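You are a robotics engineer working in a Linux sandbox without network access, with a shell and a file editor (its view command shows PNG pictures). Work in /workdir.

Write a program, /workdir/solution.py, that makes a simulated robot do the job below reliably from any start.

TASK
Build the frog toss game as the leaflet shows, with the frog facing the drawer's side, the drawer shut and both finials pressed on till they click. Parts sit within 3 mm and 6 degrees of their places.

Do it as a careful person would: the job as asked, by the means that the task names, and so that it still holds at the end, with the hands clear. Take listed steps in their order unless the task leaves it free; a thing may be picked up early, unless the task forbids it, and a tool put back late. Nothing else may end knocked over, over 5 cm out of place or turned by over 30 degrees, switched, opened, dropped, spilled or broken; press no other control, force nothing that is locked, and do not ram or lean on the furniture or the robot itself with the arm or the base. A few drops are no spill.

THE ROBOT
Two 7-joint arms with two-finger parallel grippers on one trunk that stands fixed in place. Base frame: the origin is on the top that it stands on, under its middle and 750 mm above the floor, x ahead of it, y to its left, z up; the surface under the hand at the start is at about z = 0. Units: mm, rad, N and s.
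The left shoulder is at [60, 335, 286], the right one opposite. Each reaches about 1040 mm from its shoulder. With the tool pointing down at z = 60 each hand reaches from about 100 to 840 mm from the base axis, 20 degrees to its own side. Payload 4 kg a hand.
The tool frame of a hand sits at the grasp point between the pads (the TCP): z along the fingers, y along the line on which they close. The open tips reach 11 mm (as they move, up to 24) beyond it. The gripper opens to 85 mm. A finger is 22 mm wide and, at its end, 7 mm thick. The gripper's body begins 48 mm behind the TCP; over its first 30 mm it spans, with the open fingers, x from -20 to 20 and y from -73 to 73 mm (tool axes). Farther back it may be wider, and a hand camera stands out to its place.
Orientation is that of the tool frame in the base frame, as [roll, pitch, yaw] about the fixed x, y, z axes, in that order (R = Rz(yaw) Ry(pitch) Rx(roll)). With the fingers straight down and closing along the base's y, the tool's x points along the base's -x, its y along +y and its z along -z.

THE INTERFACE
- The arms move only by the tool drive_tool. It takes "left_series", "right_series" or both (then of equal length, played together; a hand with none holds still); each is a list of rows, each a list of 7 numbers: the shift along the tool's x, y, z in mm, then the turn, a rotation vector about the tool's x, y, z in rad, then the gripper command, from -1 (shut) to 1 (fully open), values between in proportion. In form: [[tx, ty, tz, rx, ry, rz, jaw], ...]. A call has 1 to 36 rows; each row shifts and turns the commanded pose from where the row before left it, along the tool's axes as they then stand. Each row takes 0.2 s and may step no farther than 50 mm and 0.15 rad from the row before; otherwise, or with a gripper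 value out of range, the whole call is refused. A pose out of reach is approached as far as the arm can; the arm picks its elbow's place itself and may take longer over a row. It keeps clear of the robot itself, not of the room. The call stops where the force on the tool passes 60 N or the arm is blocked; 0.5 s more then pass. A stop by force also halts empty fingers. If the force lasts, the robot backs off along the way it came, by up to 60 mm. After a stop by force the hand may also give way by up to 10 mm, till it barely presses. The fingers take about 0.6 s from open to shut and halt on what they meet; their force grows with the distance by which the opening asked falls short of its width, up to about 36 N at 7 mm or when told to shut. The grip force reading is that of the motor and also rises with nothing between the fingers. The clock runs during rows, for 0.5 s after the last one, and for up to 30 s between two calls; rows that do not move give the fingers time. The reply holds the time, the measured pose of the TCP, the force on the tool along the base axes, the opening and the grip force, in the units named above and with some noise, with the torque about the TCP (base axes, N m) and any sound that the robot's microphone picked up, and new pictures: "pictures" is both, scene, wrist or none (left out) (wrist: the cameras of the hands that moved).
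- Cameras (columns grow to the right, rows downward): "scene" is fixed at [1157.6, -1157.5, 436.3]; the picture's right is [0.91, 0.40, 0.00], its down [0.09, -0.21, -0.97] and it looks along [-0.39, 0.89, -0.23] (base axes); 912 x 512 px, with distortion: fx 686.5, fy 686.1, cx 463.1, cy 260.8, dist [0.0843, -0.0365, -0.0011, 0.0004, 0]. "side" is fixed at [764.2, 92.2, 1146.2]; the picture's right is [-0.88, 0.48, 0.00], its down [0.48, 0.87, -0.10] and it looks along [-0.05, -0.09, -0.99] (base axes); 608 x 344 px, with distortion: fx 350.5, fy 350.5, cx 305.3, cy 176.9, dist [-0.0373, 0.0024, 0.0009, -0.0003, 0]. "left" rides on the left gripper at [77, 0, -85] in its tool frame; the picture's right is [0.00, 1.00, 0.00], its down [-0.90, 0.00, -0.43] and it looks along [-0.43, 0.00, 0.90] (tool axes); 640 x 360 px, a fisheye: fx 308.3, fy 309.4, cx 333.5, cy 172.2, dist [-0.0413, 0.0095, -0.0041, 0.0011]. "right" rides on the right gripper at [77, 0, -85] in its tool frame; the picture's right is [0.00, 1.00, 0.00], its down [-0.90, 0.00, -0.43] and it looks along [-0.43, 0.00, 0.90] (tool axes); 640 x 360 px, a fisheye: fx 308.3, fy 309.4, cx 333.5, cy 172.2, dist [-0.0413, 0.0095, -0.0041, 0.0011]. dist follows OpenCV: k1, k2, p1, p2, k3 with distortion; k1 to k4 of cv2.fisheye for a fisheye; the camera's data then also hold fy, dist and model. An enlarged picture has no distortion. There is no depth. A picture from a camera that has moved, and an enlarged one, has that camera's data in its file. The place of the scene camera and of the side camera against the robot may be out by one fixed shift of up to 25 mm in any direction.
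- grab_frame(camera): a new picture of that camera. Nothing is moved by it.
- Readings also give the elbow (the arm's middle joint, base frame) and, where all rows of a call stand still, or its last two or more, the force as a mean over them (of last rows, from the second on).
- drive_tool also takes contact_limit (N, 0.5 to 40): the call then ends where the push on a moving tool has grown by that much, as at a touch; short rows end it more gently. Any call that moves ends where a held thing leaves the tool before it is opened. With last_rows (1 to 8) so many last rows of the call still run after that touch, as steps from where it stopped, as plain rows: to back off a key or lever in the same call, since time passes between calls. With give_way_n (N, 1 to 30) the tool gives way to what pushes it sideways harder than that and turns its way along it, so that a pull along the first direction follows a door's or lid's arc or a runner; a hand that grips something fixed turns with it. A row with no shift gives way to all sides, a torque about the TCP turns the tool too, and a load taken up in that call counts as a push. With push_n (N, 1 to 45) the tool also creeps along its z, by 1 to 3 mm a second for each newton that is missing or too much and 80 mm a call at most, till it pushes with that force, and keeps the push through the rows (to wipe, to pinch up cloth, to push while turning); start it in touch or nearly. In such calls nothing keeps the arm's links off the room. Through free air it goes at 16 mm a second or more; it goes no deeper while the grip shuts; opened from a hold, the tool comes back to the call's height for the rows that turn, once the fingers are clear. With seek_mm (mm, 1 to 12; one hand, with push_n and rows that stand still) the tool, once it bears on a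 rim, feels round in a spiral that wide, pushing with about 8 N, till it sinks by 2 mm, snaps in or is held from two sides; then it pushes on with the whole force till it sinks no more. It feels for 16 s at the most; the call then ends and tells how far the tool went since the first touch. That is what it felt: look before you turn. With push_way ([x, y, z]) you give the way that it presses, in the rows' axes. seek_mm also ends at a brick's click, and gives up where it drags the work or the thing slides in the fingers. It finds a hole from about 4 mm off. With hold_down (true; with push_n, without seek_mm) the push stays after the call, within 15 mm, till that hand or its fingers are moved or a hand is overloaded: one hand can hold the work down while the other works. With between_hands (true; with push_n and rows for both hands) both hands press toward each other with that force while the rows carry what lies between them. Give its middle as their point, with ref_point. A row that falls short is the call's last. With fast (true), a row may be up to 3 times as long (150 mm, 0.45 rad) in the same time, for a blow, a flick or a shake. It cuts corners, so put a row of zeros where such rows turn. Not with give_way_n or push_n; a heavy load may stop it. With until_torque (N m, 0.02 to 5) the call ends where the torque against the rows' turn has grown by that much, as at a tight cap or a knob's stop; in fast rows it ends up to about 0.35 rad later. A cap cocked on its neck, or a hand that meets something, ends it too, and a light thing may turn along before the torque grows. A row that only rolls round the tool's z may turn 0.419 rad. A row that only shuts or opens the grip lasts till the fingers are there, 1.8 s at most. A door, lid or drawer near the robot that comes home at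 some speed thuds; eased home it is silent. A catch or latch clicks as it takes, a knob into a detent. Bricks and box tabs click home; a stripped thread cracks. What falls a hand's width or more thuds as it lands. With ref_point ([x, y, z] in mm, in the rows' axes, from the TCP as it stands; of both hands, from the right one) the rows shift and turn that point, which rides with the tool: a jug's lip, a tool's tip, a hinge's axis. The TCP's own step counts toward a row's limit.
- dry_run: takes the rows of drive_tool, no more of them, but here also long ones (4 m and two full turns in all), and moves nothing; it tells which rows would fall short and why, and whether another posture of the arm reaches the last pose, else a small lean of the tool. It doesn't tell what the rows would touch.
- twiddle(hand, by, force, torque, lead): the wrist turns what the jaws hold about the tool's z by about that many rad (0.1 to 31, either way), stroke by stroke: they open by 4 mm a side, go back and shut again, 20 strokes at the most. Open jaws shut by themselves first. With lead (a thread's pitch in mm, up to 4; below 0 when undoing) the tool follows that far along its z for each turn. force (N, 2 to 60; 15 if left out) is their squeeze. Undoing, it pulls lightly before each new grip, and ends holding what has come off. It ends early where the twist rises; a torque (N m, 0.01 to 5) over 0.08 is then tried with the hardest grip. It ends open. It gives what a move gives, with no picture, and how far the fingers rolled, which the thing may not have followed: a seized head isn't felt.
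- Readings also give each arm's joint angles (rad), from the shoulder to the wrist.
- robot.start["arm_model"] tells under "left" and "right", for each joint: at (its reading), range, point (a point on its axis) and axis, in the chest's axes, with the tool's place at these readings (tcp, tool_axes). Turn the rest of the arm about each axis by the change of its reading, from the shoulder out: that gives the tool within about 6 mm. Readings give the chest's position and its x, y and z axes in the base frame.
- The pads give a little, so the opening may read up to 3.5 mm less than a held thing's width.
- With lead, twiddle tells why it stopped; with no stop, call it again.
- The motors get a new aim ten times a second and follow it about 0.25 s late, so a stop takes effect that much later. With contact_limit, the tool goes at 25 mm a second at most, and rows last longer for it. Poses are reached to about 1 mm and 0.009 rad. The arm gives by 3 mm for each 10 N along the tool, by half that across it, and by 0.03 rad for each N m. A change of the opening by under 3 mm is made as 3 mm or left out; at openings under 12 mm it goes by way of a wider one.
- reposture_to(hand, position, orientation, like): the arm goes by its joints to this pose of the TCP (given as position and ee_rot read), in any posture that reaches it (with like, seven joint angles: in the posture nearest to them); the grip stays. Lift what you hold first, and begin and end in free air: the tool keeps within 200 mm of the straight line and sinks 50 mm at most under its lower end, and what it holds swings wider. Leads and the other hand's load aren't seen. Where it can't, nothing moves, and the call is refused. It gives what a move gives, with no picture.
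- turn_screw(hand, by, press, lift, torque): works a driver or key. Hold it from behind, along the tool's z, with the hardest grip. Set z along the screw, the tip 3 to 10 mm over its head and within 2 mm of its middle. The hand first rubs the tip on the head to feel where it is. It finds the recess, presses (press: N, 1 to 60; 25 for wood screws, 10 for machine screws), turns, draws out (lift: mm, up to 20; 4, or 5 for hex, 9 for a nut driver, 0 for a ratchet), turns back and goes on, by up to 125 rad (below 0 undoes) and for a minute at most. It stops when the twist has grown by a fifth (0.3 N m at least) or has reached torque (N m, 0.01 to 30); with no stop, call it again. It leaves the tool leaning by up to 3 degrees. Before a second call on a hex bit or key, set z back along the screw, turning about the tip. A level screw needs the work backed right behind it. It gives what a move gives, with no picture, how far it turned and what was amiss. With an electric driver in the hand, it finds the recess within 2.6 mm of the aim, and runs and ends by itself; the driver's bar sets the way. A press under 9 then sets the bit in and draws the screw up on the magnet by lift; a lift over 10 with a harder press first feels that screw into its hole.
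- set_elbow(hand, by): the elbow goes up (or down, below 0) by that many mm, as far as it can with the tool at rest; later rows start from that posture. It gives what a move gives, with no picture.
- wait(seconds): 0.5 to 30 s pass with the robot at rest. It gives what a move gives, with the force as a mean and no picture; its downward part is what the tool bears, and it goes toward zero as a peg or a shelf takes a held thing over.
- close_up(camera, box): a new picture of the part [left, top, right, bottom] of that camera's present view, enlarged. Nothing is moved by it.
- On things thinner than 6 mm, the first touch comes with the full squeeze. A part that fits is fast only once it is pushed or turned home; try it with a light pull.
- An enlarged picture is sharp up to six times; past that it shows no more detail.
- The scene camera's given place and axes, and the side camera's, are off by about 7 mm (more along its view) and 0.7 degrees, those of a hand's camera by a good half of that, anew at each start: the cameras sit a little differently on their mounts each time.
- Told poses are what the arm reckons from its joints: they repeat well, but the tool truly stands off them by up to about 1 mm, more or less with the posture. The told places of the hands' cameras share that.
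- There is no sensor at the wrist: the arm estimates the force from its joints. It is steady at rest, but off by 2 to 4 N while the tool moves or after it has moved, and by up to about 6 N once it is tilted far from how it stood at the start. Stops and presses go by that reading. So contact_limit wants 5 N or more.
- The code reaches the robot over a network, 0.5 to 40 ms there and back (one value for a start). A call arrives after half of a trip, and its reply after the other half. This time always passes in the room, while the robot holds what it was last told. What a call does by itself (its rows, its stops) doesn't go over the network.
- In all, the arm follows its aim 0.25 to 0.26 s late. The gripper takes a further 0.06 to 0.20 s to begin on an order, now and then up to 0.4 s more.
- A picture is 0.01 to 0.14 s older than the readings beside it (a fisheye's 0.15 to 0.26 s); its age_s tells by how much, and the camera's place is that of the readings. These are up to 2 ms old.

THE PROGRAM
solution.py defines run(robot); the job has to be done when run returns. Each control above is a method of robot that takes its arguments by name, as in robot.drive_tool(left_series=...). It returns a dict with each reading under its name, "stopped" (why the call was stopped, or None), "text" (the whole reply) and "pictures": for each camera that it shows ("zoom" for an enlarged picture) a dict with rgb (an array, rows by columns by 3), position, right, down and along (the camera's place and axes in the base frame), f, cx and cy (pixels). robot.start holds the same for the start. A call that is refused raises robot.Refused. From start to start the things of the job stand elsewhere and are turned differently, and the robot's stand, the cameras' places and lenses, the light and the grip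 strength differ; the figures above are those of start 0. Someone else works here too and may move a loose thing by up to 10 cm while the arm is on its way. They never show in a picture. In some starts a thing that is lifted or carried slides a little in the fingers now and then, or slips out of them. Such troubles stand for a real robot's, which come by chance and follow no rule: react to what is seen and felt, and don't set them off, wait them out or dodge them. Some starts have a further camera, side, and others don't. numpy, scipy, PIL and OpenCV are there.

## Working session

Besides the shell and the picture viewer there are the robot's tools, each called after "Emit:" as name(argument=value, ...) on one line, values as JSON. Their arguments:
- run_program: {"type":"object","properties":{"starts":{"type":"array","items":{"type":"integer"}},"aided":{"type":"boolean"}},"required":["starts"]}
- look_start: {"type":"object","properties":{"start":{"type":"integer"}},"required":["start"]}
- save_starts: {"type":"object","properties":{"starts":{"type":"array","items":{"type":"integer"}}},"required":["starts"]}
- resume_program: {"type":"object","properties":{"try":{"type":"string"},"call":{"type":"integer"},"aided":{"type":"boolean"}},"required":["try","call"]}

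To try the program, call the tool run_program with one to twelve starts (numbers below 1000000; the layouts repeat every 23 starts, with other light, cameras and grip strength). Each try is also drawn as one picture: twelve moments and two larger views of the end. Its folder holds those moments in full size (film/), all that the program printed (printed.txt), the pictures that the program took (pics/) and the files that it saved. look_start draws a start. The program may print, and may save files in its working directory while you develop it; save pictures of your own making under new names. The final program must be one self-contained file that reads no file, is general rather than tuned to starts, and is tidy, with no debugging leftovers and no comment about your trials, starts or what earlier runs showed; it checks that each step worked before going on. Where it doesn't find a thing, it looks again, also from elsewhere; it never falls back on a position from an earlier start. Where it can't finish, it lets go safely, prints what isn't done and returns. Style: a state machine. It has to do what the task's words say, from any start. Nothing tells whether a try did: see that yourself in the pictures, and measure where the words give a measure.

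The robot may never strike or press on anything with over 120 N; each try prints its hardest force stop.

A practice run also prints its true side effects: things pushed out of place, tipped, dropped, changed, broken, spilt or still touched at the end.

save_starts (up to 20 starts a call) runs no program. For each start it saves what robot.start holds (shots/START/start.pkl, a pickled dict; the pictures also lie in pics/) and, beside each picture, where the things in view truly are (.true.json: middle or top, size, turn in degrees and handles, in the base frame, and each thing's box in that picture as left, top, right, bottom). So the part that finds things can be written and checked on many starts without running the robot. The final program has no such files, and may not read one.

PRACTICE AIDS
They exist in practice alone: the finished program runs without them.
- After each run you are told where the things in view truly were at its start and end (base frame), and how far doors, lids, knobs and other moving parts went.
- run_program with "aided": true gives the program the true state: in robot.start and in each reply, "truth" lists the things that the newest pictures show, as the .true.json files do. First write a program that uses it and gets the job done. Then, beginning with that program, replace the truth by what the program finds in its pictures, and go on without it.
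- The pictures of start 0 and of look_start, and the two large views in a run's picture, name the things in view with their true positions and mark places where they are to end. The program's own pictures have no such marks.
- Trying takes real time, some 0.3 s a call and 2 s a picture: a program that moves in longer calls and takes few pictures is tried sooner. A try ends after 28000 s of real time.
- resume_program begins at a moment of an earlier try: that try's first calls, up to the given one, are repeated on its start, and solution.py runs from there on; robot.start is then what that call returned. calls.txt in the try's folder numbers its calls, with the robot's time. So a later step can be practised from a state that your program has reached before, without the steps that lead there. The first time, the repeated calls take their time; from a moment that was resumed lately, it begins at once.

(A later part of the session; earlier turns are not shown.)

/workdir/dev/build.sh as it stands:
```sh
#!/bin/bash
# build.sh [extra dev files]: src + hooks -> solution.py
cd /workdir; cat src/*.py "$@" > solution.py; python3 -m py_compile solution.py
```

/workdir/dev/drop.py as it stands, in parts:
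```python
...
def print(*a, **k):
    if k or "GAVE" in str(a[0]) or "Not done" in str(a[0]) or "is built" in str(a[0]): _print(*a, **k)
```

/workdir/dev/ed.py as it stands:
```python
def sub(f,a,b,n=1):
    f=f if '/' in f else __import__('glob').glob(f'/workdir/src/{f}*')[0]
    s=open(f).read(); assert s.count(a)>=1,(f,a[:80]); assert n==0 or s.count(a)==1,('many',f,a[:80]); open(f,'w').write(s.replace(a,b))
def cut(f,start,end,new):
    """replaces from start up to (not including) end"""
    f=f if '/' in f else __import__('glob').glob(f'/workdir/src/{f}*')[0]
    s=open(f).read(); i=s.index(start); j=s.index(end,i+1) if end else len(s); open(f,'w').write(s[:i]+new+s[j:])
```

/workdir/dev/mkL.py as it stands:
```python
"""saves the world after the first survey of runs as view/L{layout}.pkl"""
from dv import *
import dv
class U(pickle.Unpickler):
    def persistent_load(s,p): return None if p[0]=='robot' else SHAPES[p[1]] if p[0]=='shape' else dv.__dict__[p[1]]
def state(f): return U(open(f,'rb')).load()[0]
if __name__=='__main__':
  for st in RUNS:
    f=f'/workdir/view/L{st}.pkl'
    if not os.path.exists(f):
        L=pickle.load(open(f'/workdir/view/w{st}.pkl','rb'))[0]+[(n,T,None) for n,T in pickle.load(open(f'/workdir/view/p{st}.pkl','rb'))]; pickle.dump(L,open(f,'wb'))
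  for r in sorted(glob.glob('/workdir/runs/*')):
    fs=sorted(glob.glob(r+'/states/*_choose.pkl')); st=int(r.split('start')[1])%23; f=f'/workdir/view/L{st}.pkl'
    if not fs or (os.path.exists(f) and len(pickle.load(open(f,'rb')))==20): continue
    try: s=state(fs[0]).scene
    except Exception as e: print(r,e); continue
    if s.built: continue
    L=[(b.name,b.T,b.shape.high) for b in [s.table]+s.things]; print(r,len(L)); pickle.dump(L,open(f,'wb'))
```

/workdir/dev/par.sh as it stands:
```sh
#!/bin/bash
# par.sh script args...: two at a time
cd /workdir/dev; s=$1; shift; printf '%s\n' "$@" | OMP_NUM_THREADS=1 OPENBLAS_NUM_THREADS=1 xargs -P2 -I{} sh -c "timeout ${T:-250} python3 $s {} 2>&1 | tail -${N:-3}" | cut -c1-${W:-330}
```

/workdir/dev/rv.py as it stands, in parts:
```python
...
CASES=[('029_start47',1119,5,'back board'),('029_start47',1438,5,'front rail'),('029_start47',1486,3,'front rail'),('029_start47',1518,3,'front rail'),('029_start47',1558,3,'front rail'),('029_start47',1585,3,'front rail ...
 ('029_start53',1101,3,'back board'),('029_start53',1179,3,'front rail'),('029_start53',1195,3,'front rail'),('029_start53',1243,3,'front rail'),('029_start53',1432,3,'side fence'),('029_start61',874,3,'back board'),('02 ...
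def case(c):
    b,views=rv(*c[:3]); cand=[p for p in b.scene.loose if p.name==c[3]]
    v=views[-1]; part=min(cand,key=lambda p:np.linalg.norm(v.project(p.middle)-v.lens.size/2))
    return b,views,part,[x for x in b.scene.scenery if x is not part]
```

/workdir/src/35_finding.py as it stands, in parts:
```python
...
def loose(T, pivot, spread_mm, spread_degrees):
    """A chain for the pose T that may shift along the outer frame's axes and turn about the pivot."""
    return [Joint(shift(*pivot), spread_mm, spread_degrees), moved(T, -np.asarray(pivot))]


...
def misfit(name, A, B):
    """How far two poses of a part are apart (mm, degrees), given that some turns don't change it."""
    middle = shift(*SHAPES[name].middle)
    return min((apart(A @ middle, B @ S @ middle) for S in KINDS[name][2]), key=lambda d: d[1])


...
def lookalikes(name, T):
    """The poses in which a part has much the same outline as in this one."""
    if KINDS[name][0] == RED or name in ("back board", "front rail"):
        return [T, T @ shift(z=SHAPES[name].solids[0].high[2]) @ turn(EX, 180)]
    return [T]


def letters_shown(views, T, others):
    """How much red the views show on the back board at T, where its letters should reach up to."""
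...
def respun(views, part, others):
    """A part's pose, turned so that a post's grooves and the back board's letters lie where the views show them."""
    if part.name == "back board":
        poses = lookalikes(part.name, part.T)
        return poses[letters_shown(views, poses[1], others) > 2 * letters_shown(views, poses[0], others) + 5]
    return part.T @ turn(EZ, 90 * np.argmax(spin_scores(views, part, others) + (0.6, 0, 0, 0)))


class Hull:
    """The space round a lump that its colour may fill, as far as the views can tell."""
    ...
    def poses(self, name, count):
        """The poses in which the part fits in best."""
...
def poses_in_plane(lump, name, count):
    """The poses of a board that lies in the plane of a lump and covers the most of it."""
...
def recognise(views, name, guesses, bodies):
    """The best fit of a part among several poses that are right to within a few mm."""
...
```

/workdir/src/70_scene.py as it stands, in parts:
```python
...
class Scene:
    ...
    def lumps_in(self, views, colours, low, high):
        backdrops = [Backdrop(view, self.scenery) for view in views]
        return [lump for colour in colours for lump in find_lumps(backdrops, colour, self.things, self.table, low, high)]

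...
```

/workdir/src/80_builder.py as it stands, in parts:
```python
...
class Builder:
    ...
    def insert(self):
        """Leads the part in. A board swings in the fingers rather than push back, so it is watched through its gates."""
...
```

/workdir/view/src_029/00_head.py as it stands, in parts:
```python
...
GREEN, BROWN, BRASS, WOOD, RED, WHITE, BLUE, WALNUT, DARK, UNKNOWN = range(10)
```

```bash
cd /workdir/dev && cat > t36.py <<'E'
"""recognise with plane guesses on real views"""
from rv import *
import time
k=int(sys.argv[1]); c=CASES[k]
b,views,part,others=case(c); s=b.scene
t=time.time()
s.loose.remove(part)
lumps=s.lumps_in(views,[WHITE],part.middle-(170,170,60),part.middle+(170,170,110))
lumps=[l for l in lumps if np.linalg.norm(l.middle-part.middle)<90]
if not lumps: print(c,'no lump'); sys.exit()
l=lumps[0]; hull=Hull(l,views,s.scenery); out=[]
for g in (hull.poses(c[3],10),poses_in_plane(l,c[3],40)):
    if not g: out.append(None); continue
    p,sh=recognise(views,c[3],g,s.scenery); out.append((round(sh,2),np.round(misfit(c[3],p.T,part.T),1).tolist()))
print(c,out,f'{time.time()-t:.0f}s')
E
T=280 N=2 ./par.sh t36.py 0 1 3 6 8 9 12 13 14 15
```

```text
           ~~~~~^^^^^^^^^^^^^^^^^^^^^^^^^^^^^^^^^^^^^^^^^^^^^^^^^^^^^^^^^^^^^^^^^^^^^^^^^^^^^^^^^^^^^^^^^
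TypeError: list indices must be integers or slices, not numpy.bool
('029_start47', 1438, 5, 'front rail') [(np.float64(0.85), [3.1, 179.4]), (np.float64(0.85), [3.1, 179.4])] 7s
('029_start47', 1518, 3, 'front rail') [(np.float64(0.92), [3.6, 179.4]), (np.float64(0.92), [3.6, 179.3])] 3s
           ~~~~~^^^^^^^^^^^^^^^^^^^^^^^^^^^^^^^^^^^^^^^^^^^^^^^^^^^^^^^^^^^^^^^^^^^^^^^^^^^^^^^^^^^^^^^^^
TypeError: list indices must be integers or slices, not numpy.bool
('029_start47', 1765, 3, 'side fence') [(np.float64(0.86), [0.9, 0.2]), (np.float64(0.86), [0.9, 0.2])] 3s
('029_start53', 1179, 3, 'front rail') [(np.float64(0.78), [1.0, 0.3]), (np.float64(0.78), [1.0, 0.3])] 3s
('029_start53', 1432, 3, 'side fence') [(np.float64(0.84), [1.2, 0.2]), (np.float64(0.84), [1.2, 0.2])] 3s
('029_start61', 968, 3, 'front rail') no lump
           ~~~~~^^^^^^^^^^^^^^^^^^^^^^^^^^^^^^^^^^^^^^^^^^^^^^^^^^^^^^^^^^^^^^^^^^^^^^^^^^^^^^^^^^^^^^^^^
TypeError: list indices must be integers or slices, not numpy.bool
('029_start61', 1149, 3, 'side fence') [(np.float64(0.94), [1.2, 0.6]), (np.float64(0.16), [10.4, 62.7])] 4s
```

```bash
cd /workdir && python3 - <<'E'
import sys; sys.path.insert(0,'dev')
from ed import *
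sub('35','''        poses = lookalikes(part.name, part.T)
        return poses[letters_shown(views, poses[1], others) > 2 * letters_shown(views, poses[0], others) + 5]''','''        T, flipped = lookalikes(part.name, part.T)
        return flipped if letters_shown(views, flipped, others) > 2 * letters_shown(views, T, others) + 5 else T''')
E
dev/build.sh dev/hook.py; cd dev; T=280 N=2 ./par.sh t36.py 0 8 13; cat fake.py | head -150
```

```text
('029_start53', 1101, 3, 'back board') [(np.float64(0.77), [0.5, 0.2]), (np.float64(0.77), [0.5, 0.2])] 4s
('029_start47', 1119, 5, 'back board') [None, (np.float64(0.45), [91.6, 179.4])] 5s
('029_start61', 874, 3, 'back board') [(np.float64(0.92), [1.5, 179.9]), (np.float64(0.47), [2.5, 149.6])] 4s
"""Runs the state machine with perfect perception and a kinematic arm."""
import sys; sys.path.insert(0,'/workdir/dev')
import dv; from dv import *
import io,collections
G=dv.__dict__
VERB=os.environ.get('V')
LOG=[]
def _log(*a):
    LOG.append(' '.join(map(str,a)))
    if VERB and a[0] not in ('resettle','grasp','grip','line up','entry','entered','inserted','short','check','standoff','lowered'): print('   ',LOG[-1][:200])
G.update(log=_log,snap=lambda *a:None,checkpoint=lambda *a:None)
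dv.grooves_shown=lambda *a:np.zeros(4)
dv.letters_shown=lambda *a:0
class FView:
    def __init__(s,T): s.T=T; s.wobble=Joint(np.eye(4),1,1)
CAM=pose(np.c_[[0,1,0],unit([-0.9,0,-0.43]),unit([-0.43,0,0.9])],(77,0,-85))
class W: pass
class FArm(Arm):
    def __init__(s,robot,name,side):
        s.robot,s.name,s.side=robot,name,side; s.T=s.aim=overhead(side,*SURVEY[-1]); s.opening=s.width=OPEN; s.camera=CAM
        s.mount=Joint(np.eye(4),4,.5); s.load=s.grip=s.held_width=s.stopped=None; s.clicked=False; s.force=np.zeros(3); s.upd()
    def upd(s): s.joints,s.elbow,_=posture(s.side,s.T)
    def follow(s,poses,**o):
        W.rows+=len(poses)+3; b=W.b
        s.width=s.opening if s.opening>0 else (s.held_width if s.load else getattr(s,'want',0) if b.state in('grasp','hand_over') else 0)
        P=np.array(poses); sl=posture(s.side,P)[2].min()
        if sl<-0.15: W.notes.append(f'slack {sl:.2f} in {b.state} {b.step and b.step.name}')
        others=[x for x in b.scene.things if x is not s.load and x is not (b.plan and b.plan.part) and x is not (b.step and b.step.part)]
        sp=spread(P,s.gripper.fine); g=min((gaps(sp,[x],2,table=False).min(),x.name) for x in others); g=min(g,(gaps(sp,[],2).min(),'table'))
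        if g[0]<0.5 and not(b.state=='grasp' and len(poses) in(8,9) and s.opening>30): W.notes.append(f'hand gap {g[0]:.1f} {g[1]} in {b.state} {b.step and b.step.name}')
        el=s.elbows(poses); g=min(gaps(limb_spheres(s.side,e,T),b.scene.things,30).min() for e,T in zip(el,poses))
        if g<22: W.notes.append(f'limb gap {g:.0f} in {b.state} {b.step and b.step.name}')
        if b.state=='grasp' and o.get('contact_limit')==5:
            ok=[T for T in poses if gaps(spread(T,s.gripper.fine),others,2).min()>0]
            if len(ok)<len(poses): s.T=s.aim=ok[-1] if ok else s.aim; return False
        s.T=s.aim=poses[-1]; sw=np.arange(-90,70,0.1)[:,None]; q,e,_=posture(s.side,np.broadcast_to(s.T,(len(sw),4,4)),sw); k=np.linalg.norm(e-el[-1],axis=1).argmin(); s.joints,s.elbow=q[k],e[k]
        if s.load: s.load.T=s.T@s.grip
        if s.load and s.load.name=='finial' and b.state=='insert': s.clicked=True
        return True
    def can_follow(s,legs): W.dry+=1; return True
    def press(s,f): pass
    def raise_elbow(s): W.notes.append('raise'); s.joints,s.elbow,_=posture(s.side,s.T,0)
    def resettle(s): pass
    def reposture(s,T): pass
    def shut_on(s,w): s.opening=0; s.want=w; s.follow([s.aim])
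    def zoom(s,*a): return True
    def view(s,p,wobble=None,others=()): W.pics+=1; return FView(s.T@s.camera)
G['Arm']=FArm
G['settle']=lambda views,name,guesses,*a,**k:(Body(SHAPES[name],guesses[len(guesses)//2],name),1.0)
def _fit(views,targets,*a,**k):
    for b,ch in targets: b.T=chain_pose(ch)[0]
    return [1.0]*len(targets)
G['fit']=_fit
Scene.view=lambda s,arm,*a,**k: arm.view(None)
def _survey(s):
    if s.table is None:
        B=W.B; s.table,s.cabinet=B[:2]; s.fixtures=[b for b in B if b.name in('brass tray','wood tray')]+[b for b in B if b.name=='leaflet']; s.loose=[b for b in B if b.name in KINDS]
    else: s.get_ready()
Scene.survey=_survey
Scene.look_again=lambda s,part,g=(): bool(s.look_round(part.middle,100,3,(),part))
Scene.search=lambda s,p:None
class Rob:
    class Refused(Exception): pass
def _log2(*a):
    if a[0]=='STATE':
        W.b.state=a[1]; W.states.append((a[1],a[2],time.time()))
    _log(*a)
G['log']=_log2
def load_world(st):
    L=pickle.load(open(f'/workdir/view/L{st}.pkl','rb'))
    return [Body(SHAPES[n] if n!='table' else Shape([box(h[0],h[1],(-20,0),GREEN)],1e3),T,n) for n,T,h in L]
def simulate(B,tag):
    W.B=B; W.rows=W.dry=W.pics=0; W.notes=[]; W.states=[]; LOG.clear(); t0=time.time()
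    b=W.b=Builder(Rob()); c0=B[1].T.copy()
    import contextlib; buf=io.StringIO()
    with contextlib.redirect_stdout(sys.stdout if VERB else buf): b.run()
    slow=[f'{s[0]}/{s[1]} {n[2]-s[2]:.0f}s' for s,n in zip(W.states,W.states[1:]) if n[2]-s[2]>12]
    rest=[s[1] for s in W.states if s[0]=='put_down']; nowatch=sum(l.startswith('watch None') for l in LOG)
    print(f'== {tag}: cab {c0[:2,3].round()},{heading(c0):.0f} -> {B[1].T[:2,3].round()},{heading(B[1].T):.0f} rows {W.rows} dry {W.dry} cpu {time.time()-t0:.0f} rests {rest} nowatch {nowatch}',slow)
    print('     ',' | '.join(f'{k} x{v}' for k,v in collections.Counter(buf.getvalue().strip().split('\n')+W.notes).items())[:600],flush=True)
if __name__=='__main__':
    for st in sys.argv[1:]: simulate(load_world(st),st)
```

```bash
cd /workdir && dev/build.sh dev/hook.py && cp -r src view/src_030 && (cd dev; nohup sh -c 'for s in $(cat specs1.txt); do OMP_NUM_THREADS=1 OPENBLAS_NUM_THREADS=1 nice -n 19 timeout 900 python3 t35.py $s 2>&1 | tail -2 | cut -c1-330; done' > ../view/t35.log 2>&1 &)
```

```text
(no output)
```

Emit:
run_program(starts=[100,101,102,103,104,105,106,107,108,109,110,111])

```text
start 100: the program ran to its end; ended at 1000 s after 658 calls; force stops 0; side effects: none; picture: runs/030_start100/film.png
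truly, at the start (base frame, mm): frog game cabinet middle [606.0, -8.0, 48.0], turned -26.0 degrees; short post middle [483.0, 198.0, 38.0], turned 154.0 degrees; short post middle [563.0, 232.0, 38.0], turned 120.0 degrees; tall post middle [656.0, 236.0, 77.0], turned 99.0 degrees; tall post middle [721.0, 246.0, 77.0], turned 99.0 degrees; back board middle [601.0, 425.0, 61.0], turned -171.0 degrees; front rail middle [608.0, 383.0, 23.0], turned -171.0 degrees; side fence middle [649.0, 347.0, 58.0], turned -171.0 degrees; side fence middle [655.0, 306.0, 58.0], turned -171.0 degrees; brass bridge middle [629.0, -413.0, 31.0], turned 80.0 degrees; brass bridge middle [635.0, -330.0, 31.0], turned -80.0 degrees; brass frog middle [729.0, -226.0, 28.0], turned 58.0 degrees; paddle wheel middle [587.0, -273.0, 30.0], turned 89.0 degrees; token drawer middle [477.0, -302.0, 30.0], turned 89.0 degrees; finial middle [738.0, -398.0, 12.0], turned -149.0 degrees; finial middle [736.0, -347.0, 13.0], turned 33.0 degrees
truly, at the end (base frame, mm): frog game cabinet middle [469.0, 40.0, 48.0], turned 10.0 degrees; short post middle [598.0, -19.0, 83.0], turned 100.0 degrees; short post middle [369.0, -60.0, 83.0], turned 10.0 degrees; tall post middle [570.0, 140.0, 120.0], turned -170.0 degrees; tall post middle [341.0, 100.0, 120.0], turned -78.0 degrees; back board middle [456.0, 120.0, 121.0], turned 10.0 degrees; front rail middle [483.0, -39.0, 83.0], turned -170.0 degrees; side fence middle [584.0, 61.0, 118.0], turned 100.0 degrees; side fence middle [355.0, 19.0, 118.0], turned 100.0 degrees; brass bridge middle [538.0, 15.0, 82.0], turned 10.0 degrees; brass bridge middle [413.0, -7.0, 82.0], turned 10.0 degrees; brass frog middle [463.0, 73.0, 88.0],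 turned 10.0 degrees; paddle wheel middle [477.0, 1.0, 88.0], turned -170.0 degrees; token drawer middle [476.0, 5.0, 32.0], turned 10.0 degrees; finial middle [570.0, 140.0, 190.0], turned -165.0 degrees; finial middle [341.0, 100.0, 190.0], turned -157.0 degrees
The game is built.

start 101: the program ran to its end; ended at 1210 s after 837 calls; force stops 0; side effects: none; picture: runs/030_start101/film.png
truly, at the start (base frame, mm): frog game cabinet middle [599.0, 52.0, 48.0], turned -13.0 degrees; short post middle [467.0, 207.0, 30.0], turned 115.0 degrees; short post middle [540.0, 357.0, 38.0], turned -156.0 degrees; tall post middle [633.0, 284.0, 77.0], turned 80.0 degrees; tall post middle [697.0, 273.0, 77.0], turned 80.0 degrees; back board middle [641.0, 480.0, 61.0], turned 170.0 degrees; front rail middle [634.0, 439.0, 23.0], turned 170.0 degrees; side fence middle [662.0, 391.0, 58.0], turned 170.0 degrees; side fence middle [655.0, 350.0, 58.0], turned 170.0 degrees; brass bridge middle [740.0, -351.0, 27.0], turned 127.0 degrees; brass bridge middle [705.0, -312.0, 21.0], turned 7.0 degrees; brass frog middle [757.0, -171.0, 30.0], turned 149.0 degrees; paddle wheel middle [614.0, -225.0, 30.0], turned 90.0 degrees; token drawer middle [504.0, -255.0, 30.0], turned 90.0 degrees; finial middle [581.0, -111.0, 15.0], turned 133.0 degrees; finial middle [615.0, -305.0, 20.0], turned 90.0 degrees
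truly, at the end (base frame, mm): frog game cabinet middle [499.0, 80.0, 48.0], turned 10.0 degrees; short post middle [399.0, -20.0, 83.0], turned 9.0 degrees; short post middle [628.0, 20.0, 83.0], turned 100.0 degrees; tall post middle [600.0, 180.0, 120.0], turned -170.0 degrees; tall post middle [371.0, 140.0, 120.0], turned -80.0 degrees; back board middle [486.0, 160.0, 121.0], turned 10.0 degrees; front rail middle [513.0, -1.0, 83.0], turned -170.0 degrees; side fence middle [614.0, 100.0, 118.0], turned 100.0 degrees; side fence middle [385.0, 60.0, 118.0], turned 100.0 degrees; brass bridge middle [443.0, 33.0, 82.0], turned -171.0 degrees; brass bridge middle [569.0, 55.0, 82.0], turned 9.0 degrees; brass frog middle [493.0, 112.0, 88.0], turned 11.0 degrees; paddle wheel middle [506.0, 40.0, 88.0], turned -170.0 degrees; token drawer middle [506.0, 45.0, 32.0], turned 10.0 degrees; finial middle [600.0, 180.0, 190.0], turned 65.0 degrees; finial middle [371.0, 140.0, 190.0], turned 119.0 degrees
The game is built.

start 102: the program ran to its end; ended at 955 s after 685 calls; force stops 0; side effects: none; picture: runs/030_start102/film.png
truly, at the start (base frame, mm): frog game cabinet middle [460.0, -47.0, 48.0], turned -165.0 degrees; short post middle [420.0, 246.0, 38.0], turned 12.0 degrees; short post middle [468.0, 294.0, 38.0], turned -147.0 degrees; tall post middle [574.0, 177.0, 77.0], turned 93.0 degrees; tall post middle [639.0, 180.0, 77.0], turned 93.0 degrees; back board middle [539.0, 370.0, 61.0], turned -177.0 degrees; front rail middle [541.0, 328.0, 23.0], turned -177.0 degrees; side fence middle [579.0, 288.0, 58.0], turned -177.0 degrees; side fence middle [581.0, 246.0, 58.0], turned -177.0 degrees; brass bridge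 middle [641.0, -433.0, 31.0], turned 119.0 degrees; brass bridge middle [664.0, -319.0, 31.0], turned -121.0 degrees; brass frog middle [605.0, -240.0, 38.0], turned 96.0 degrees; paddle wheel middle [555.0, -326.0, 30.0], turned 86.0 degrees; token drawer middle [385.0, -391.0, 30.0], turned -13.0 degrees; finial middle [592.0, -451.0, 20.0], turned -17.0 degrees; finial middle [550.0, -405.0, 20.0], turned 86.0 degrees
truly, at the end (base frame, mm): frog game cabinet middle [429.0, -39.0, 48.0], turned 80.0 degrees; short post middle [488.0, -168.0, 83.0], turned 79.0 degrees; short post middle [530.0, 60.0, 83.0], turned 169.0 degrees; tall post middle [328.0, -139.0, 120.0], turned -9.0 degrees; tall post middle [370.0, 90.0, 120.0], turned -101.0 degrees; back board middle [349.0, -24.0, 121.0], turned 79.0 degrees; front rail middle [509.0, -54.0, 83.0], turned 80.0 degrees; side fence middle [450.0, 75.0, 118.0], turned 169.0 degrees; side fence middle [408.0, -153.0, 118.0], turned 169.0 degrees; brass bridge middle [476.0, 17.0, 82.0], turned -101.0 degrees; brass bridge middle [452.0, -109.0, 82.0], turned -100.0 degrees; brass frog middle [396.0, -33.0, 88.0], turned 79.0 degrees; paddle wheel middle [468.0, -47.0, 88.0], turned -101.0 degrees; token drawer middle [465.0, -46.0, 32.0], turned 79.0 degrees; finial middle [370.0, 90.0, 190.0], turned -85.0 degrees; finial middle [328.0, -139.0, 190.0], turned 27.0 degrees
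finial: the right arm was stopped on its way: stopped in row 8 (right hand): the held thing left the tool; the commanded pose is now the measured one
finial: the finial slipped out of the fingers
finial: no grasp was found
The game is built.

start 103: the program ran to its end; ended at 920 s after 652 calls; force stops 0; side effects: none; picture: runs/030_start103/film.png
truly, at the start (base frame, mm): frog game cabinet middle [536.0, -17.0, 48.0], turned 86.0 degrees; short post middle [465.0, 320.0, 38.0], turned -90.0 degrees; short post middle [615.0, 172.0, 30.0], turned -37.0 degrees; tall post middle [640.0, 221.0, 77.0], turned 93.0 degrees; tall post middle [705.0, 224.0, 77.0], turned 93.0 degrees; back board middle [606.0, 415.0, 61.0], turned -177.0 degrees; front rail middle [608.0, 373.0, 23.0], turned -177.0 degrees; side fence middle [645.0, 332.0, 58.0], turned -177.0 degrees; side fence middle [647.0, 290.0, 58.0], turned -177.0 degrees; brass bridge middle [740.0, -376.0, 27.0], turned -121.0 degrees; brass bridge middle [745.0, -284.0, 27.0], turned -38.0 degrees; brass frog middle [743.0, -184.0, 29.0], turned 91.0 degrees; paddle wheel middle [614.0, -275.0, 30.0], turned 90.0 degrees; token drawer middle [504.0, -305.0, 30.0], turned 90.0 degrees; finial middle [594.0, -448.0, 12.0], turned -39.0 degrees; finial middle [673.0, -268.0, 20.0], turned 103.0 degrees
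truly, at the end (base frame, mm): frog game cabinet middle [489.0, 10.0, 48.0], turned 90.0 degrees; short post middle [570.0, -107.0, 83.0], turned 90.0 degrees; short post middle [571.0, 126.0, 83.0], turned -180.0 degrees; tall post middle [408.0, -106.0, 120.0], turned 0.0 degrees; tall post middle [408.0, 126.0, 120.0], turned -90.0 degrees; back board middle [408.0, 11.0, 121.0], turned 90.0 degrees; front rail middle [571.0, 10.0, 83.0], turned 90.0 degrees; side fence middle [490.0, 126.0, 118.0], turned 180.0 degrees; side fence middle [490.0, -107.0, 118.0], turned 180.0 degrees; brass bridge middle [525.0, -54.0, 82.0], turned -90.0 degrees; brass bridge middle [526.0, 74.0, 82.0], turned 91.0 degrees; brass frog middle [456.0, 10.0, 88.0], turned 90.0 degrees; paddle wheel middle [530.0, 10.0, 88.0], turned 90.0 degrees; token drawer middle [525.0, 10.0, 32.0], turned 90.0 degrees; finial middle [408.0, 126.0, 190.0], turned 8.0 degrees; finial middle [408.0, -106.0, 190.0], turned -132.0 degrees
short post: the short post didn't go in
short post: the left hand has no clear way
The game is built.

start 104: the program ran to its end; ended at 1010 s after 698 calls; force stops 0; side effects: none; picture: runs/030_start104/film.png
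truly, at the start (base frame, mm): frog game cabinet middle [422.0, 62.0, 48.0], turned 2.0 degrees; short post middle [397.0, 234.0, 19.0], turned -113.0 degrees; short post middle [592.0, 165.0, 30.0], turned -115.0 degrees; tall post middle [585.0, 210.0, 77.0], turned 90.0 degrees; tall post middle [650.0, 210.0, 77.0], turned 90.0 degrees; back board middle [560.0, 405.0, 61.0], turned 180.0 degrees; front rail middle [560.0, 363.0, 23.0], turned 180.0 degrees; side fence middle [595.0, 321.0, 58.0], turned 180.0 degrees; side fence middle [595.0, 279.0, 58.0], turned 180.0 degrees; brass bridge middle [529.0, -180.0, 31.0], turned -7.0 degrees; brass bridge middle [681.0, -343.0, 27.0], turned 130.0 degrees; brass frog middle [705.0, -212.0, 30.0], turned -123.0 degrees; paddle wheel middle [565.0, -279.0, 30.0], turned 88.0 degrees; token drawer middle [455.0, -305.0, 30.0], turned 88.0 degrees; finial middle [585.0, -453.0, 12.0], turned 4.0 degrees; finial middle [564.0, -359.0, 20.0], turned 88.0 degrees
truly, at the end (base frame, mm): frog game cabinet middle [420.0, 20.0, 48.0], turned -10.0 degrees; short post middle [520.0, -79.0, 83.0], turned 80.0 degrees; short post middle [292.0, -40.0, 83.0], turned -10.0 degrees; tall post middle [320.0, 120.0, 120.0], turned -100.0 degrees; tall post middle [549.0, 80.0, 120.0], turned 170.0 degrees; back board middle [435.0, 100.0, 121.0], turned -10.0 degrees; front rail middle [407.0, -59.0, 83.0], turned 170.0 degrees; side fence middle [534.0, 1.0, 118.0], turned 80.0 degrees; side fence middle [307.0, 40.0, 118.0], turned 80.0 degrees; brass bridge middle [351.0, -4.0, 82.0], turned -10.0 degrees; brass bridge middle [477.0, -26.0, 82.0], turned 170.0 degrees; brass frog middle [426.0, 53.0, 88.0], turned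 -10.0 degrees; paddle wheel middle [414.0, -19.0, 88.0], turned 170.0 degrees; token drawer middle [415.0, -15.0, 32.0], turned -10.0 degrees; finial middle [549.0, 80.0, 190.0], turned 58.0 degrees; finial middle [320.0, 120.0, 190.0], turned -98.0 degrees
short post: the left arm was stopped on its way: stopped in row 13 (left hand): the held thing left the tool; the commanded pose is now the measured one
short post: the short post slipped out of the fingers
The game is built.

start 105: the program ran to its end; ended at 980 s after 703 calls; force stops 0; side effects: none; picture: runs/030_start105/film.png
truly, at the start (base frame, mm): frog game cabinet middle [443.0, 41.0, 48.0], turned -169.0 degrees; short post middle [452.0, 321.0, 38.0], turned -44.0 degrees; short post middle [484.0, 272.0, 38.0], turned -89.0 degrees; tall post middle [575.0, 252.0, 77.0], turned 93.0 degrees; tall post middle [640.0, 255.0, 77.0], turned 93.0 degrees; back board middle [541.0, 446.0, 61.0], turned -177.0 degrees; front rail middle [543.0, 404.0, 23.0], turned -177.0 degrees; side fence middle [580.0, 364.0, 58.0], turned -177.0 degrees; side fence middle [582.0, 322.0, 58.0], turned -177.0 degrees; brass bridge middle [633.0, -365.0, 27.0], turned 134.0 degrees; brass bridge middle [644.0, -203.0, 31.0], turned 157.0 degrees; brass frog middle [691.0, -143.0, 29.0], turned 177.0 degrees; paddle wheel middle [564.0, -213.0, 30.0], turned 92.0 degrees; token drawer middle [455.0, -247.0, 30.0], turned 92.0 degrees; finial middle [605.0, -312.0, 20.0], turned -11.0 degrees; finial middle [590.0, -148.0, 20.0], turned -4.0 degrees
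truly, at the end (base frame, mm): frog game cabinet middle [450.0, 41.0, 48.0], turned -10.0 degrees; short post middle [549.0, -59.0, 83.0], turned 81.0 degrees; short post middle [321.0, -18.0, 83.0], turned -10.0 degrees; tall post middle [350.0, 142.0, 120.0], turned -100.0 degrees; tall post middle [579.0, 101.0, 120.0], turned 170.0 degrees; back board middle [465.0, 121.0, 121.0], turned -10.0 degrees; front rail middle [435.0, -38.0, 83.0], turned 170.0 degrees; side fence middle [336.0, 62.0, 118.0], turned 80.0 degrees; side fence middle [564.0, 21.0, 118.0], turned 79.0 degrees; brass bridge middle [507.0, -6.0, 82.0], turned 170.0 degrees; brass bridge middle [381.0, 17.0, 82.0], turned 169.0 degrees; brass frog middle [455.0, 74.0, 88.0], turned -10.0 degrees; paddle wheel middle [442.0, 2.0, 88.0], turned -11.0 degrees; token drawer middle [443.0, 6.0, 32.0], turned -10.0 degrees; finial middle [579.0, 101.0, 190.0], turned -8.0 degrees; finial middle [350.0, 142.0, 190.0], turned 83.0 degrees
drawer: the drawer isn't where it was
back board: the back board didn't go in
The game is built.

start 106: the program ran to its end; ended at 893 s after 599 calls; force stops 0; side effects: none; picture: runs/030_start106/film.png
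truly, at the start (base frame, mm): frog game cabinet middle [597.0, -8.0, 48.0], turned 79.0 degrees; short post middle [437.0, 343.0, 38.0], turned 174.0 degrees; short post middle [521.0, 299.0, 38.0], turned -148.0 degrees; tall post middle [591.0, 241.0, 77.0], turned 70.0 degrees; tall post middle [652.0, 219.0, 77.0], turned 70.0 degrees; back board middle [633.0, 433.0, 61.0], turned 160.0 degrees; front rail middle [619.0, 393.0, 23.0], turned 160.0 degrees; side fence middle [638.0, 342.0, 58.0], turned 160.0 degrees; side fence middle [623.0, 302.0, 58.0], turned 160.0 degrees; brass bridge middle [726.0, -444.0, 23.0], turned -121.0 degrees; brass bridge middle [627.0, -335.0, 31.0], turned 159.0 degrees; brass frog middle [714.0, -302.0, 37.0], turned -8.0 degrees; paddle wheel middle [605.0, -280.0, 30.0], turned 87.0 degrees; token drawer middle [494.0, -304.0, 30.0], turned 87.0 degrees; finial middle [625.0, -418.0, 20.0], turned 8.0 degrees; finial middle [714.0, -215.0, 20.0], turned -22.0 degrees
truly, at the end (base frame, mm): frog game cabinet middle [472.0, 30.0, 48.0], turned -10.0 degrees; short post middle [343.0, -30.0, 83.0], turned -10.0 degrees; short post middle [571.0, -71.0, 83.0], turned 80.0 degrees; tall post middle [372.0, 130.0, 120.0], turned -100.0 degrees; tall post middle [601.0, 89.0, 120.0], turned 170.0 degrees; back board middle [486.0, 109.0, 121.0], turned -10.0 degrees; front rail middle [457.0, -50.0, 83.0], turned 170.0 degrees; side fence middle [586.0, 9.0, 118.0], turned 80.0 degrees; side fence middle [358.0, 50.0, 118.0], turned 79.0 degrees; brass bridge middle [528.0, -17.0, 82.0], turned -11.0 degrees; brass bridge middle [402.0, 6.0, 82.0], turned 169.0 degrees; brass frog middle [477.0, 62.0, 88.0], turned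 -10.0 degrees; paddle wheel middle [464.0, -10.0, 88.0], turned -11.0 degrees; token drawer middle [465.0, -5.0, 32.0], turned -10.0 degrees; finial middle [372.0, 130.0, 190.0], turned 93.0 degrees; finial middle [601.0, 89.0, 190.0], turned -28.0 degrees
The game is built.

start 107: the program ran to its end; ended at 887 s after 629 calls; force stops 0; side effects: none; picture: runs/030_start107/film.png
truly, at the start (base frame, mm): frog game cabinet middle [431.0, -54.0, 48.0], turned 15.0 degrees; short post middle [213.0, 125.0, 38.0], turned -135.0 degrees; short post middle [305.0, 171.0, 38.0], turned 88.0 degrees; tall post middle [373.0, 192.0, 77.0], turned 133.0 degrees; tall post middle [420.0, 236.0, 77.0], turned 133.0 degrees; back board middle [222.0, 318.0, 61.0], turned -137.0 degrees; front rail middle [250.0, 287.0, 23.0], turned -137.0 degrees; side fence middle [305.0, 280.0, 58.0], turned -137.0 degrees; side fence middle [333.0, 249.0, 58.0], turned -137.0 degrees; brass bridge middle [605.0, -132.0, 27.0], turned 76.0 degrees; brass bridge middle [795.0, -96.0, 27.0], turned 77.0 degrees; brass frog middle [718.0, -92.0, 40.0], turned 136.0 degrees; paddle wheel middle [706.0, -176.0, 30.0], turned 136.0 degrees; token drawer middle [640.0, -328.0, 30.0], turned 142.0 degrees; finial middle [847.0, -159.0, 20.0], turned 79.0 degrees; finial middle [763.0, -216.0, 20.0], turned -116.0 degrees
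truly, at the end (base frame, mm): frog game cabinet middle [409.0, -91.0, 48.0], turned 140.0 degrees; short post middle [551.0, -103.0, 83.0], turned 140.0 degrees; short post middle [372.0, 46.0, 83.0], turned -129.0 degrees; tall post middle [447.0, -227.0, 120.0], turned 50.0 degrees; tall post middle [268.0, -79.0, 120.0], turned -40.0 degrees; back board middle [357.0, -153.0, 121.0], turned 140.0 degrees; front rail middle [461.0, -29.0, 83.0], turned 140.0 degrees; side fence middle [321.0, -17.0, 118.0], turned -130.0 degrees; side fence middle [499.0, -164.0, 118.0], turned -130.0 degrees; brass bridge middle [482.0, -104.0, 82.0], turned -40.0 degrees; brass bridge middle [383.0, -22.0, 82.0], turned -40.0 degrees; brass frog middle [388.0, -116.0, 88.0], turned 140.0 degrees; paddle wheel middle [434.0, -59.0, 88.0], turned 140.0 degrees; token drawer middle [432.0, -63.0, 32.0], turned 140.0 degrees; finial middle [268.0, -79.0, 190.0], turned 20.0 degrees; finial middle [447.0, -227.0, 190.0], turned 8.0 degrees
The game is built.

start 108: the program ran to its end; ended at 1316 s after 911 calls; force stops 0; side effects: none; picture: runs/030_start108/film.png
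truly, at the start (base frame, mm): frog game cabinet middle [429.0, -40.0, 48.0], turned 79.0 degrees; short post middle [386.0, 305.0, 38.0], turned -38.0 degrees; short post middle [479.0, 195.0, 40.0], turned 81.0 degrees; tall post middle [544.0, 186.0, 77.0], turned 81.0 degrees; tall post middle [608.0, 176.0, 77.0], turned 81.0 degrees; back board middle [549.0, 382.0, 61.0], turned 171.0 degrees; front rail middle [542.0, 341.0, 23.0], turned 171.0 degrees; side fence middle [570.0, 294.0, 58.0], turned 171.0 degrees; side fence middle [564.0, 252.0, 58.0], turned 171.0 degrees; brass bridge middle [655.0, -494.0, 27.0], turned 108.0 degrees; brass bridge middle [594.0, -402.0, 31.0], turned -91.0 degrees; brass frog middle [610.0, -227.0, 36.0], turned -137.0 degrees; paddle wheel middle [562.0, -321.0, 30.0], turned 90.0 degrees; token drawer middle [424.0, -364.0, 30.0], turned 90.0 degrees; finial middle [562.0, -456.0, 20.0], turned 90.0 degrees; finial middle [691.0, -325.0, 12.0], turned 114.0 degrees
truly, at the end (base frame, mm): frog game cabinet middle [427.0, -39.0, 48.0], turned 80.0 degrees; short post middle [528.0, 60.0, 83.0], turned 169.0 degrees; short post middle [486.0, -168.0, 83.0], turned 80.0 degrees; tall post middle [326.0, -138.0, 120.0], turned -10.0 degrees; tall post middle [369.0, 90.0, 120.0], turned -101.0 degrees; back board middle [347.0, -24.0, 121.0], turned 79.0 degrees; front rail middle [506.0, -54.0, 83.0], turned 80.0 degrees; side fence middle [407.0, -153.0, 118.0], turned 170.0 degrees; side fence middle [449.0, 74.0, 118.0], turned 169.0 degrees; brass bridge middle [474.0, 17.0, 82.0], turned -100.0 degrees; brass bridge middle [451.0, -109.0, 82.0], turned 79.0 degrees; brass frog middle [395.0, -33.0, 88.0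], turned 80.0 degrees; paddle wheel middle [466.0, -47.0, 88.0], turned -101.0 degrees; token drawer middle [462.0, -46.0, 32.0], turned 80.0 degrees; finial middle [326.0, -138.0, 190.0], turned 43.0 degrees; finial middle [369.0, 90.0, 190.0], turned 69.0 degrees
tall post: the left arm was stopped on its way: stopped in row 16 (left hand): the held thing left the tool; the commanded pose is now the measured one
tall post: the tall post slipped out of the fingers
tall post: no grasp was found
tall post: the tall post doesn't sit in its place
short post: the left arm was stopped on its way: stopped in row 10 (left hand): the held thing left the tool; the commanded pose is now the measured one
short post: the short post slipped out of the fingers
front rail: the left arm was stopped on its way: stopped in row 4 (left hand): the held thing left the tool; the commanded pose is now the measured one
front rail: the front rail slipped out of the fingers
The game is built.

start 109: the program ran to its end; ended at 1002 s after 666 calls; force stops 0; side effects: none; picture: runs/030_start109/film.png
truly, at the start (base frame, mm): frog game cabinet middle [496.0, 56.0, 48.0], turned -163.0 degrees; short post middle [450.0, 369.0, 38.0], turned 65.0 degrees; short post middle [577.0, 271.0, 23.0], turned 140.0 degrees; tall post middle [593.0, 240.0, 77.0], turned 87.0 degrees; tall post middle [657.0, 236.0, 77.0], turned 87.0 degrees; back board middle [578.0, 436.0, 61.0], turned 177.0 degrees; front rail middle [576.0, 394.0, 23.0], turned 177.0 degrees; side fence middle [608.0, 350.0, 58.0], turned 177.0 degrees; side fence middle [606.0, 308.0, 58.0], turned 177.0 degrees; brass bridge middle [631.0, -392.0, 27.0], turned -147.0 degrees; brass bridge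 middle [627.0, -267.0, 34.0], turned 92.0 degrees; brass frog middle [704.0, -219.0, 30.0], turned -38.0 degrees; paddle wheel middle [561.0, -234.0, 30.0], turned 92.0 degrees; token drawer middle [452.0, -267.0, 30.0], turned 92.0 degrees; finial middle [576.0, -386.0, 20.0], turned -102.0 degrees; finial middle [661.0, -297.0, 20.0], turned 90.0 degrees
truly, at the end (base frame, mm): frog game cabinet middle [448.0, 21.0, 48.0], turned -10.0 degrees; short post middle [319.0, -38.0, 83.0], turned -10.0 degrees; short post middle [548.0, -79.0, 83.0], turned 80.0 degrees; tall post middle [577.0, 81.0, 120.0], turned 170.0 degrees; tall post middle [348.0, 122.0, 120.0], turned -100.0 degrees; back board middle [463.0, 102.0, 121.0], turned -10.0 degrees; front rail middle [434.0, -59.0, 83.0], turned 170.0 degrees; side fence middle [563.0, 1.0, 118.0], turned 80.0 degrees; side fence middle [333.0, 42.0, 118.0], turned 80.0 degrees; brass bridge middle [505.0, -25.0, 82.0], turned 170.0 degrees; brass bridge middle [379.0, -2.0, 82.0], turned -10.0 degrees; brass frog middle [454.0, 54.0, 88.0], turned -10.0 degrees; paddle wheel middle [442.0, -17.0, 88.0], turned 170.0 degrees; token drawer middle [442.0, -13.0, 32.0], turned -10.0 degrees; finial middle [577.0, 81.0, 190.0], turned 85.0 degrees; finial middle [348.0, 122.0, 190.0], turned 161.0 degrees
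finial: the right arm was stopped on its way: stopped in row 14 (right hand): the held thing left the tool; the commanded pose is now the measured one
finial: the finial slipped out of the fingers
The game is built.

start 110: the program ran to its end; ended at 1150 s after 794 calls; force stops 0; side effects: none; picture: runs/030_start110/film.png
truly, at the start (base frame, mm): frog game cabinet middle [565.0, 12.0, 48.0], turned 8.0 degrees; short post middle [464.0, 296.0, 38.0], turned -142.0 degrees; short post middle [671.0, 164.0, 30.0], turned -96.0 degrees; tall post middle [630.0, 207.0, 77.0], turned 94.0 degrees; tall post middle [695.0, 211.0, 77.0], turned 94.0 degrees; back board middle [592.0, 399.0, 61.0], turned -176.0 degrees; front rail middle [595.0, 357.0, 23.0], turned -176.0 degrees; side fence middle [632.0, 318.0, 58.0], turned -176.0 degrees; side fence middle [635.0, 276.0, 58.0], turned -176.0 degrees; brass bridge middle [681.0, -399.0, 14.0], turned 77.0 degrees; brass bridge middle [713.0, -259.0, 10.0], turned -36.0 degrees; brass frog middle [604.0, -219.0, 38.0], turned 77.0 degrees; paddle wheel middle [578.0, -312.0, 30.0], turned 96.0 degrees; token drawer middle [472.0, -354.0, 30.0], turned 96.0 degrees; finial middle [638.0, -447.0, 20.0], turned 173.0 degrees; finial middle [689.0, -319.0, 20.0], turned -151.0 degrees
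truly, at the end (base frame, mm): frog game cabinet middle [450.0, 30.0, 48.0], turned 0.0 degrees; short post middle [567.0, -51.0, 83.0], turned 90.0 degrees; short post middle [335.0, -51.0, 83.0], turned 0.0 degrees; tall post middle [334.0, 111.0, 120.0], turned -89.0 degrees; tall post middle [566.0, 112.0, 120.0], turned -180.0 degrees; back board middle [450.0, 111.0, 121.0], turned 0.0 degrees; front rail middle [451.0, -51.0, 83.0], turned -180.0 degrees; side fence middle [335.0, 29.0, 118.0], turned 90.0 degrees; side fence middle [566.0, 30.0, 118.0], turned 90.0 degrees; brass bridge middle [514.0, -6.0, 82.0], turned -1.0 degrees; brass bridge middle [386.0, -6.0, 82.0], turned 0.0 degrees; brass frog middle [450.0, 63.0, 88.0], turned 1.0 degrees; paddle wheel middle [451.0, -10.0, 88.0], turned -180.0 degrees; token drawer middle [451.0, -6.0, 32.0], turned 0.0 degrees; finial middle [566.0, 112.0, 190.0], turned 149.0 degrees; finial middle [334.0, 111.0, 190.0], turned -64.0 degrees
wheel: the right arm was stopped on its way: stopped in row 8 (right hand): the held thing left the tool; the commanded pose is now the measured one
wheel: the wheel slipped out of the fingers
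bridge: the fingers missed the bridge
The game is built.

start 111: the program ran to its end; ended at 978 s after 679 calls; force stops 0; side effects: none; picture: runs/030_start111/film.png
truly, at the start (base frame, mm): frog game cabinet middle [579.0, 13.0, 48.0], turned -96.0 degrees; short post middle [445.0, 321.0, 38.0], turned 3.0 degrees; short post middle [538.0, 222.0, 40.0], turned 88.0 degrees; tall post middle [603.0, 220.0, 77.0], turned 88.0 degrees; tall post middle [668.0, 217.0, 77.0], turned 88.0 degrees; back board middle [585.0, 415.0, 61.0], turned 178.0 degrees; front rail middle [584.0, 373.0, 23.0], turned 178.0 degrees; side fence middle [617.0, 330.0, 58.0], turned 178.0 degrees; side fence middle [615.0, 288.0, 58.0], turned 178.0 degrees; brass bridge middle [646.0, -420.0, 27.0], turned -87.0 degrees; brass bridge middle [720.0, -352.0, 27.0], turned -2.0 degrees; brass frog middle [761.0, -244.0, 17.0], turned -89.0 degrees; paddle wheel middle [588.0, -275.0, 30.0], turned 92.0 degrees; token drawer middle [479.0, -308.0, 30.0], turned 92.0 degrees; finial middle [566.0, -456.0, 11.0], turned -176.0 degrees; finial middle [591.0, -354.0, 20.0], turned 92.0 degrees
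truly, at the end (base frame, mm): frog game cabinet middle [470.0, 30.0, 48.0], turned -10.0 degrees; short post middle [571.0, -70.0, 83.0], turned 80.0 degrees; short post middle [342.0, -30.0, 83.0], turned -9.0 degrees; tall post middle [599.0, 90.0, 120.0], turned 170.0 degrees; tall post middle [370.0, 130.0, 120.0], turned -101.0 degrees; back board middle [484.0, 110.0, 121.0], turned -10.0 degrees; front rail middle [457.0, -50.0, 83.0], turned 170.0 degrees; side fence middle [585.0, 9.0, 118.0], turned 80.0 degrees; side fence middle [355.0, 50.0, 118.0], turned 80.0 degrees; brass bridge middle [401.0, 6.0, 82.0], turned -11.0 degrees; brass bridge middle [527.0, -16.0, 82.0], turned -10.0 degrees; brass frog middle [476.0, 63.0, 88.0], turned -10.0 degrees; paddle wheel middle [463.0, -9.0, 88.0], turned -10.0 degrees; token drawer middle [464.0, -5.0, 32.0], turned -10.0 degrees; finial middle [599.0, 90.0, 190.0], turned -85.0 degrees; finial middle [370.0, 130.0, 190.0], turned -98.0 degrees
bridge: the bridge didn't come up: stopped in row 10 (right hand): the held thing left the tool; the commanded pose is now the measured one
bridge: the bridge slipped out of the fingers
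The game is built.
```

```bash
cd /workdir; cat view/t35.log; for r in runs/030_*; do echo $r $(grep -hE "^.{0,12}(shut|inspect) " $r/log.txt | cut -c1-170 | sed 's/\[0\.[0-9]* .*\] \[/[/' ); grep -c EXCEPTION $r/log.txt; done
```

```text
== start11:r:1 z90 tilt 43 front rail DONE ['carry'] cpu 3 [] 
== start11:f:1 z48 tilt 26 side fence DONE ['carry'] cpu 3 [] 
== start12:r:2 z11 tilt 0 front rail DONE ['hold_up', 'carry'] cpu 5 [] hand gap -1.2 wood tray in grasp front rail x1
== start12:f:2 z26 tilt 10 side fence DONE ['hold_up', 'carry'] cpu 29 ['hold_up 26s'] 
== start22:r:3 z22 tilt 0 front rail DONE ['hold_up', 'carry'] cpu 6 [] 
== start22:f:3 z24 tilt 9 side fence DONE ['hold_up', 'hold_up', 'carry'] cpu 42 ['hold_up 36s'] 
== start21:r:4 z21 tilt 6 front rail DONE ['hold_up', 'carry'] cpu 14 [] hand gap -2.0 wood tray in grasp front rail x1
== start21:f:4 z111 tilt 6 side fence DONE ['carry'] cpu 2 [] 
== start28:r:5 z116 tilt 5 front rail DONE ['carry'] cpu 3 [] 
== start28:f:5 z26 tilt 12 side fence DONE ['hold_up', 'carry'] cpu 4 [] 
== start1:r:6 z147 tilt 36 front rail DONE ['hold_up', 'carry'] cpu 180 ['hold_up 157s'] 
== start1:f:6 z20 tilt 12 side fence DONE ['hold_up', 'carry'] cpu 36 ['hold_up 21s'] hand gap -2.1 table in grasp side fence x1
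== start4:r:7 z116 tilt 13 front rail DONE ['carry'] cpu 2 [] 
== start4:f:7 z94 tilt 18 side fence DONE ['hold_up', 'carry'] cpu 14 [] 
== start16:r:8 z18 tilt 22 front rail DONE ['hold_up', 'carry'] cpu 16 [] hand gap -2.5 wood tray in grasp front rail x1
== start16:f:8 z27 tilt 5 side fence DONE ['hold_up', 'hold_up', 'carry'] cpu 71 ['hold_up 33s', 'hold_up 32s'] hand gap 0.2 wood tray in grasp side fence x1 | hand gap -3.1 wood tray in grasp side fence x1 | hand gap 0.3 wood tray in lift side fence x1
== start46:r:9 z107 tilt 15 front rail DONE ['hold_up', 'carry'] cpu 9 [] 
== start46:f:9 z97 tilt 20 side fence DONE ['carry'] cpu 2 [] 
== start25:r:10 z106 tilt 18 front rail DONE ['hold_up', 'carry'] cpu 38 ['hold_up 31s'] limb gap 3 in carry front rail x1
== start25:f:10 z41 tilt 30 side fence DONE ['carry'] cpu 1 [] 
== start26:r:11 z19 tilt 11 front rail DONE ['hold_up', 'carry'] cpu 8 [] hand gap -2.1 wood tray in grasp front rail x1
== start26:f:11 z22 tilt 20 side fence DONE ['hold_up', 'carry'] cpu 25 [] hand gap -5.4 tall post in grasp side fence x1
== start29:r:12 z27 tilt 22 front rail DONE ['hold_up', 'carry'] cpu 28 ['hold_up 22s'] hand gap 0.2 wood tray in grasp front rail x1 | hand gap -2.3 wood tray in grasp front rail x1 | hand gap -0.3 wood tray in lift front rail x1
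== start29:f:12 z28 tilt 0 side fence DONE ['hold_up', 'carry'] cpu 32 ['hold_up 22s'] 
runs/030_start100
0
runs/030_start101
0
runs/030_start102
0
runs/030_start103
0
runs/030_start104
0
runs/030_start105
0
runs/030_start106
0
runs/030_start107
0
runs/030_start108
0
runs/030_start109
0
runs/030_start110
0
runs/030_start111
0
```

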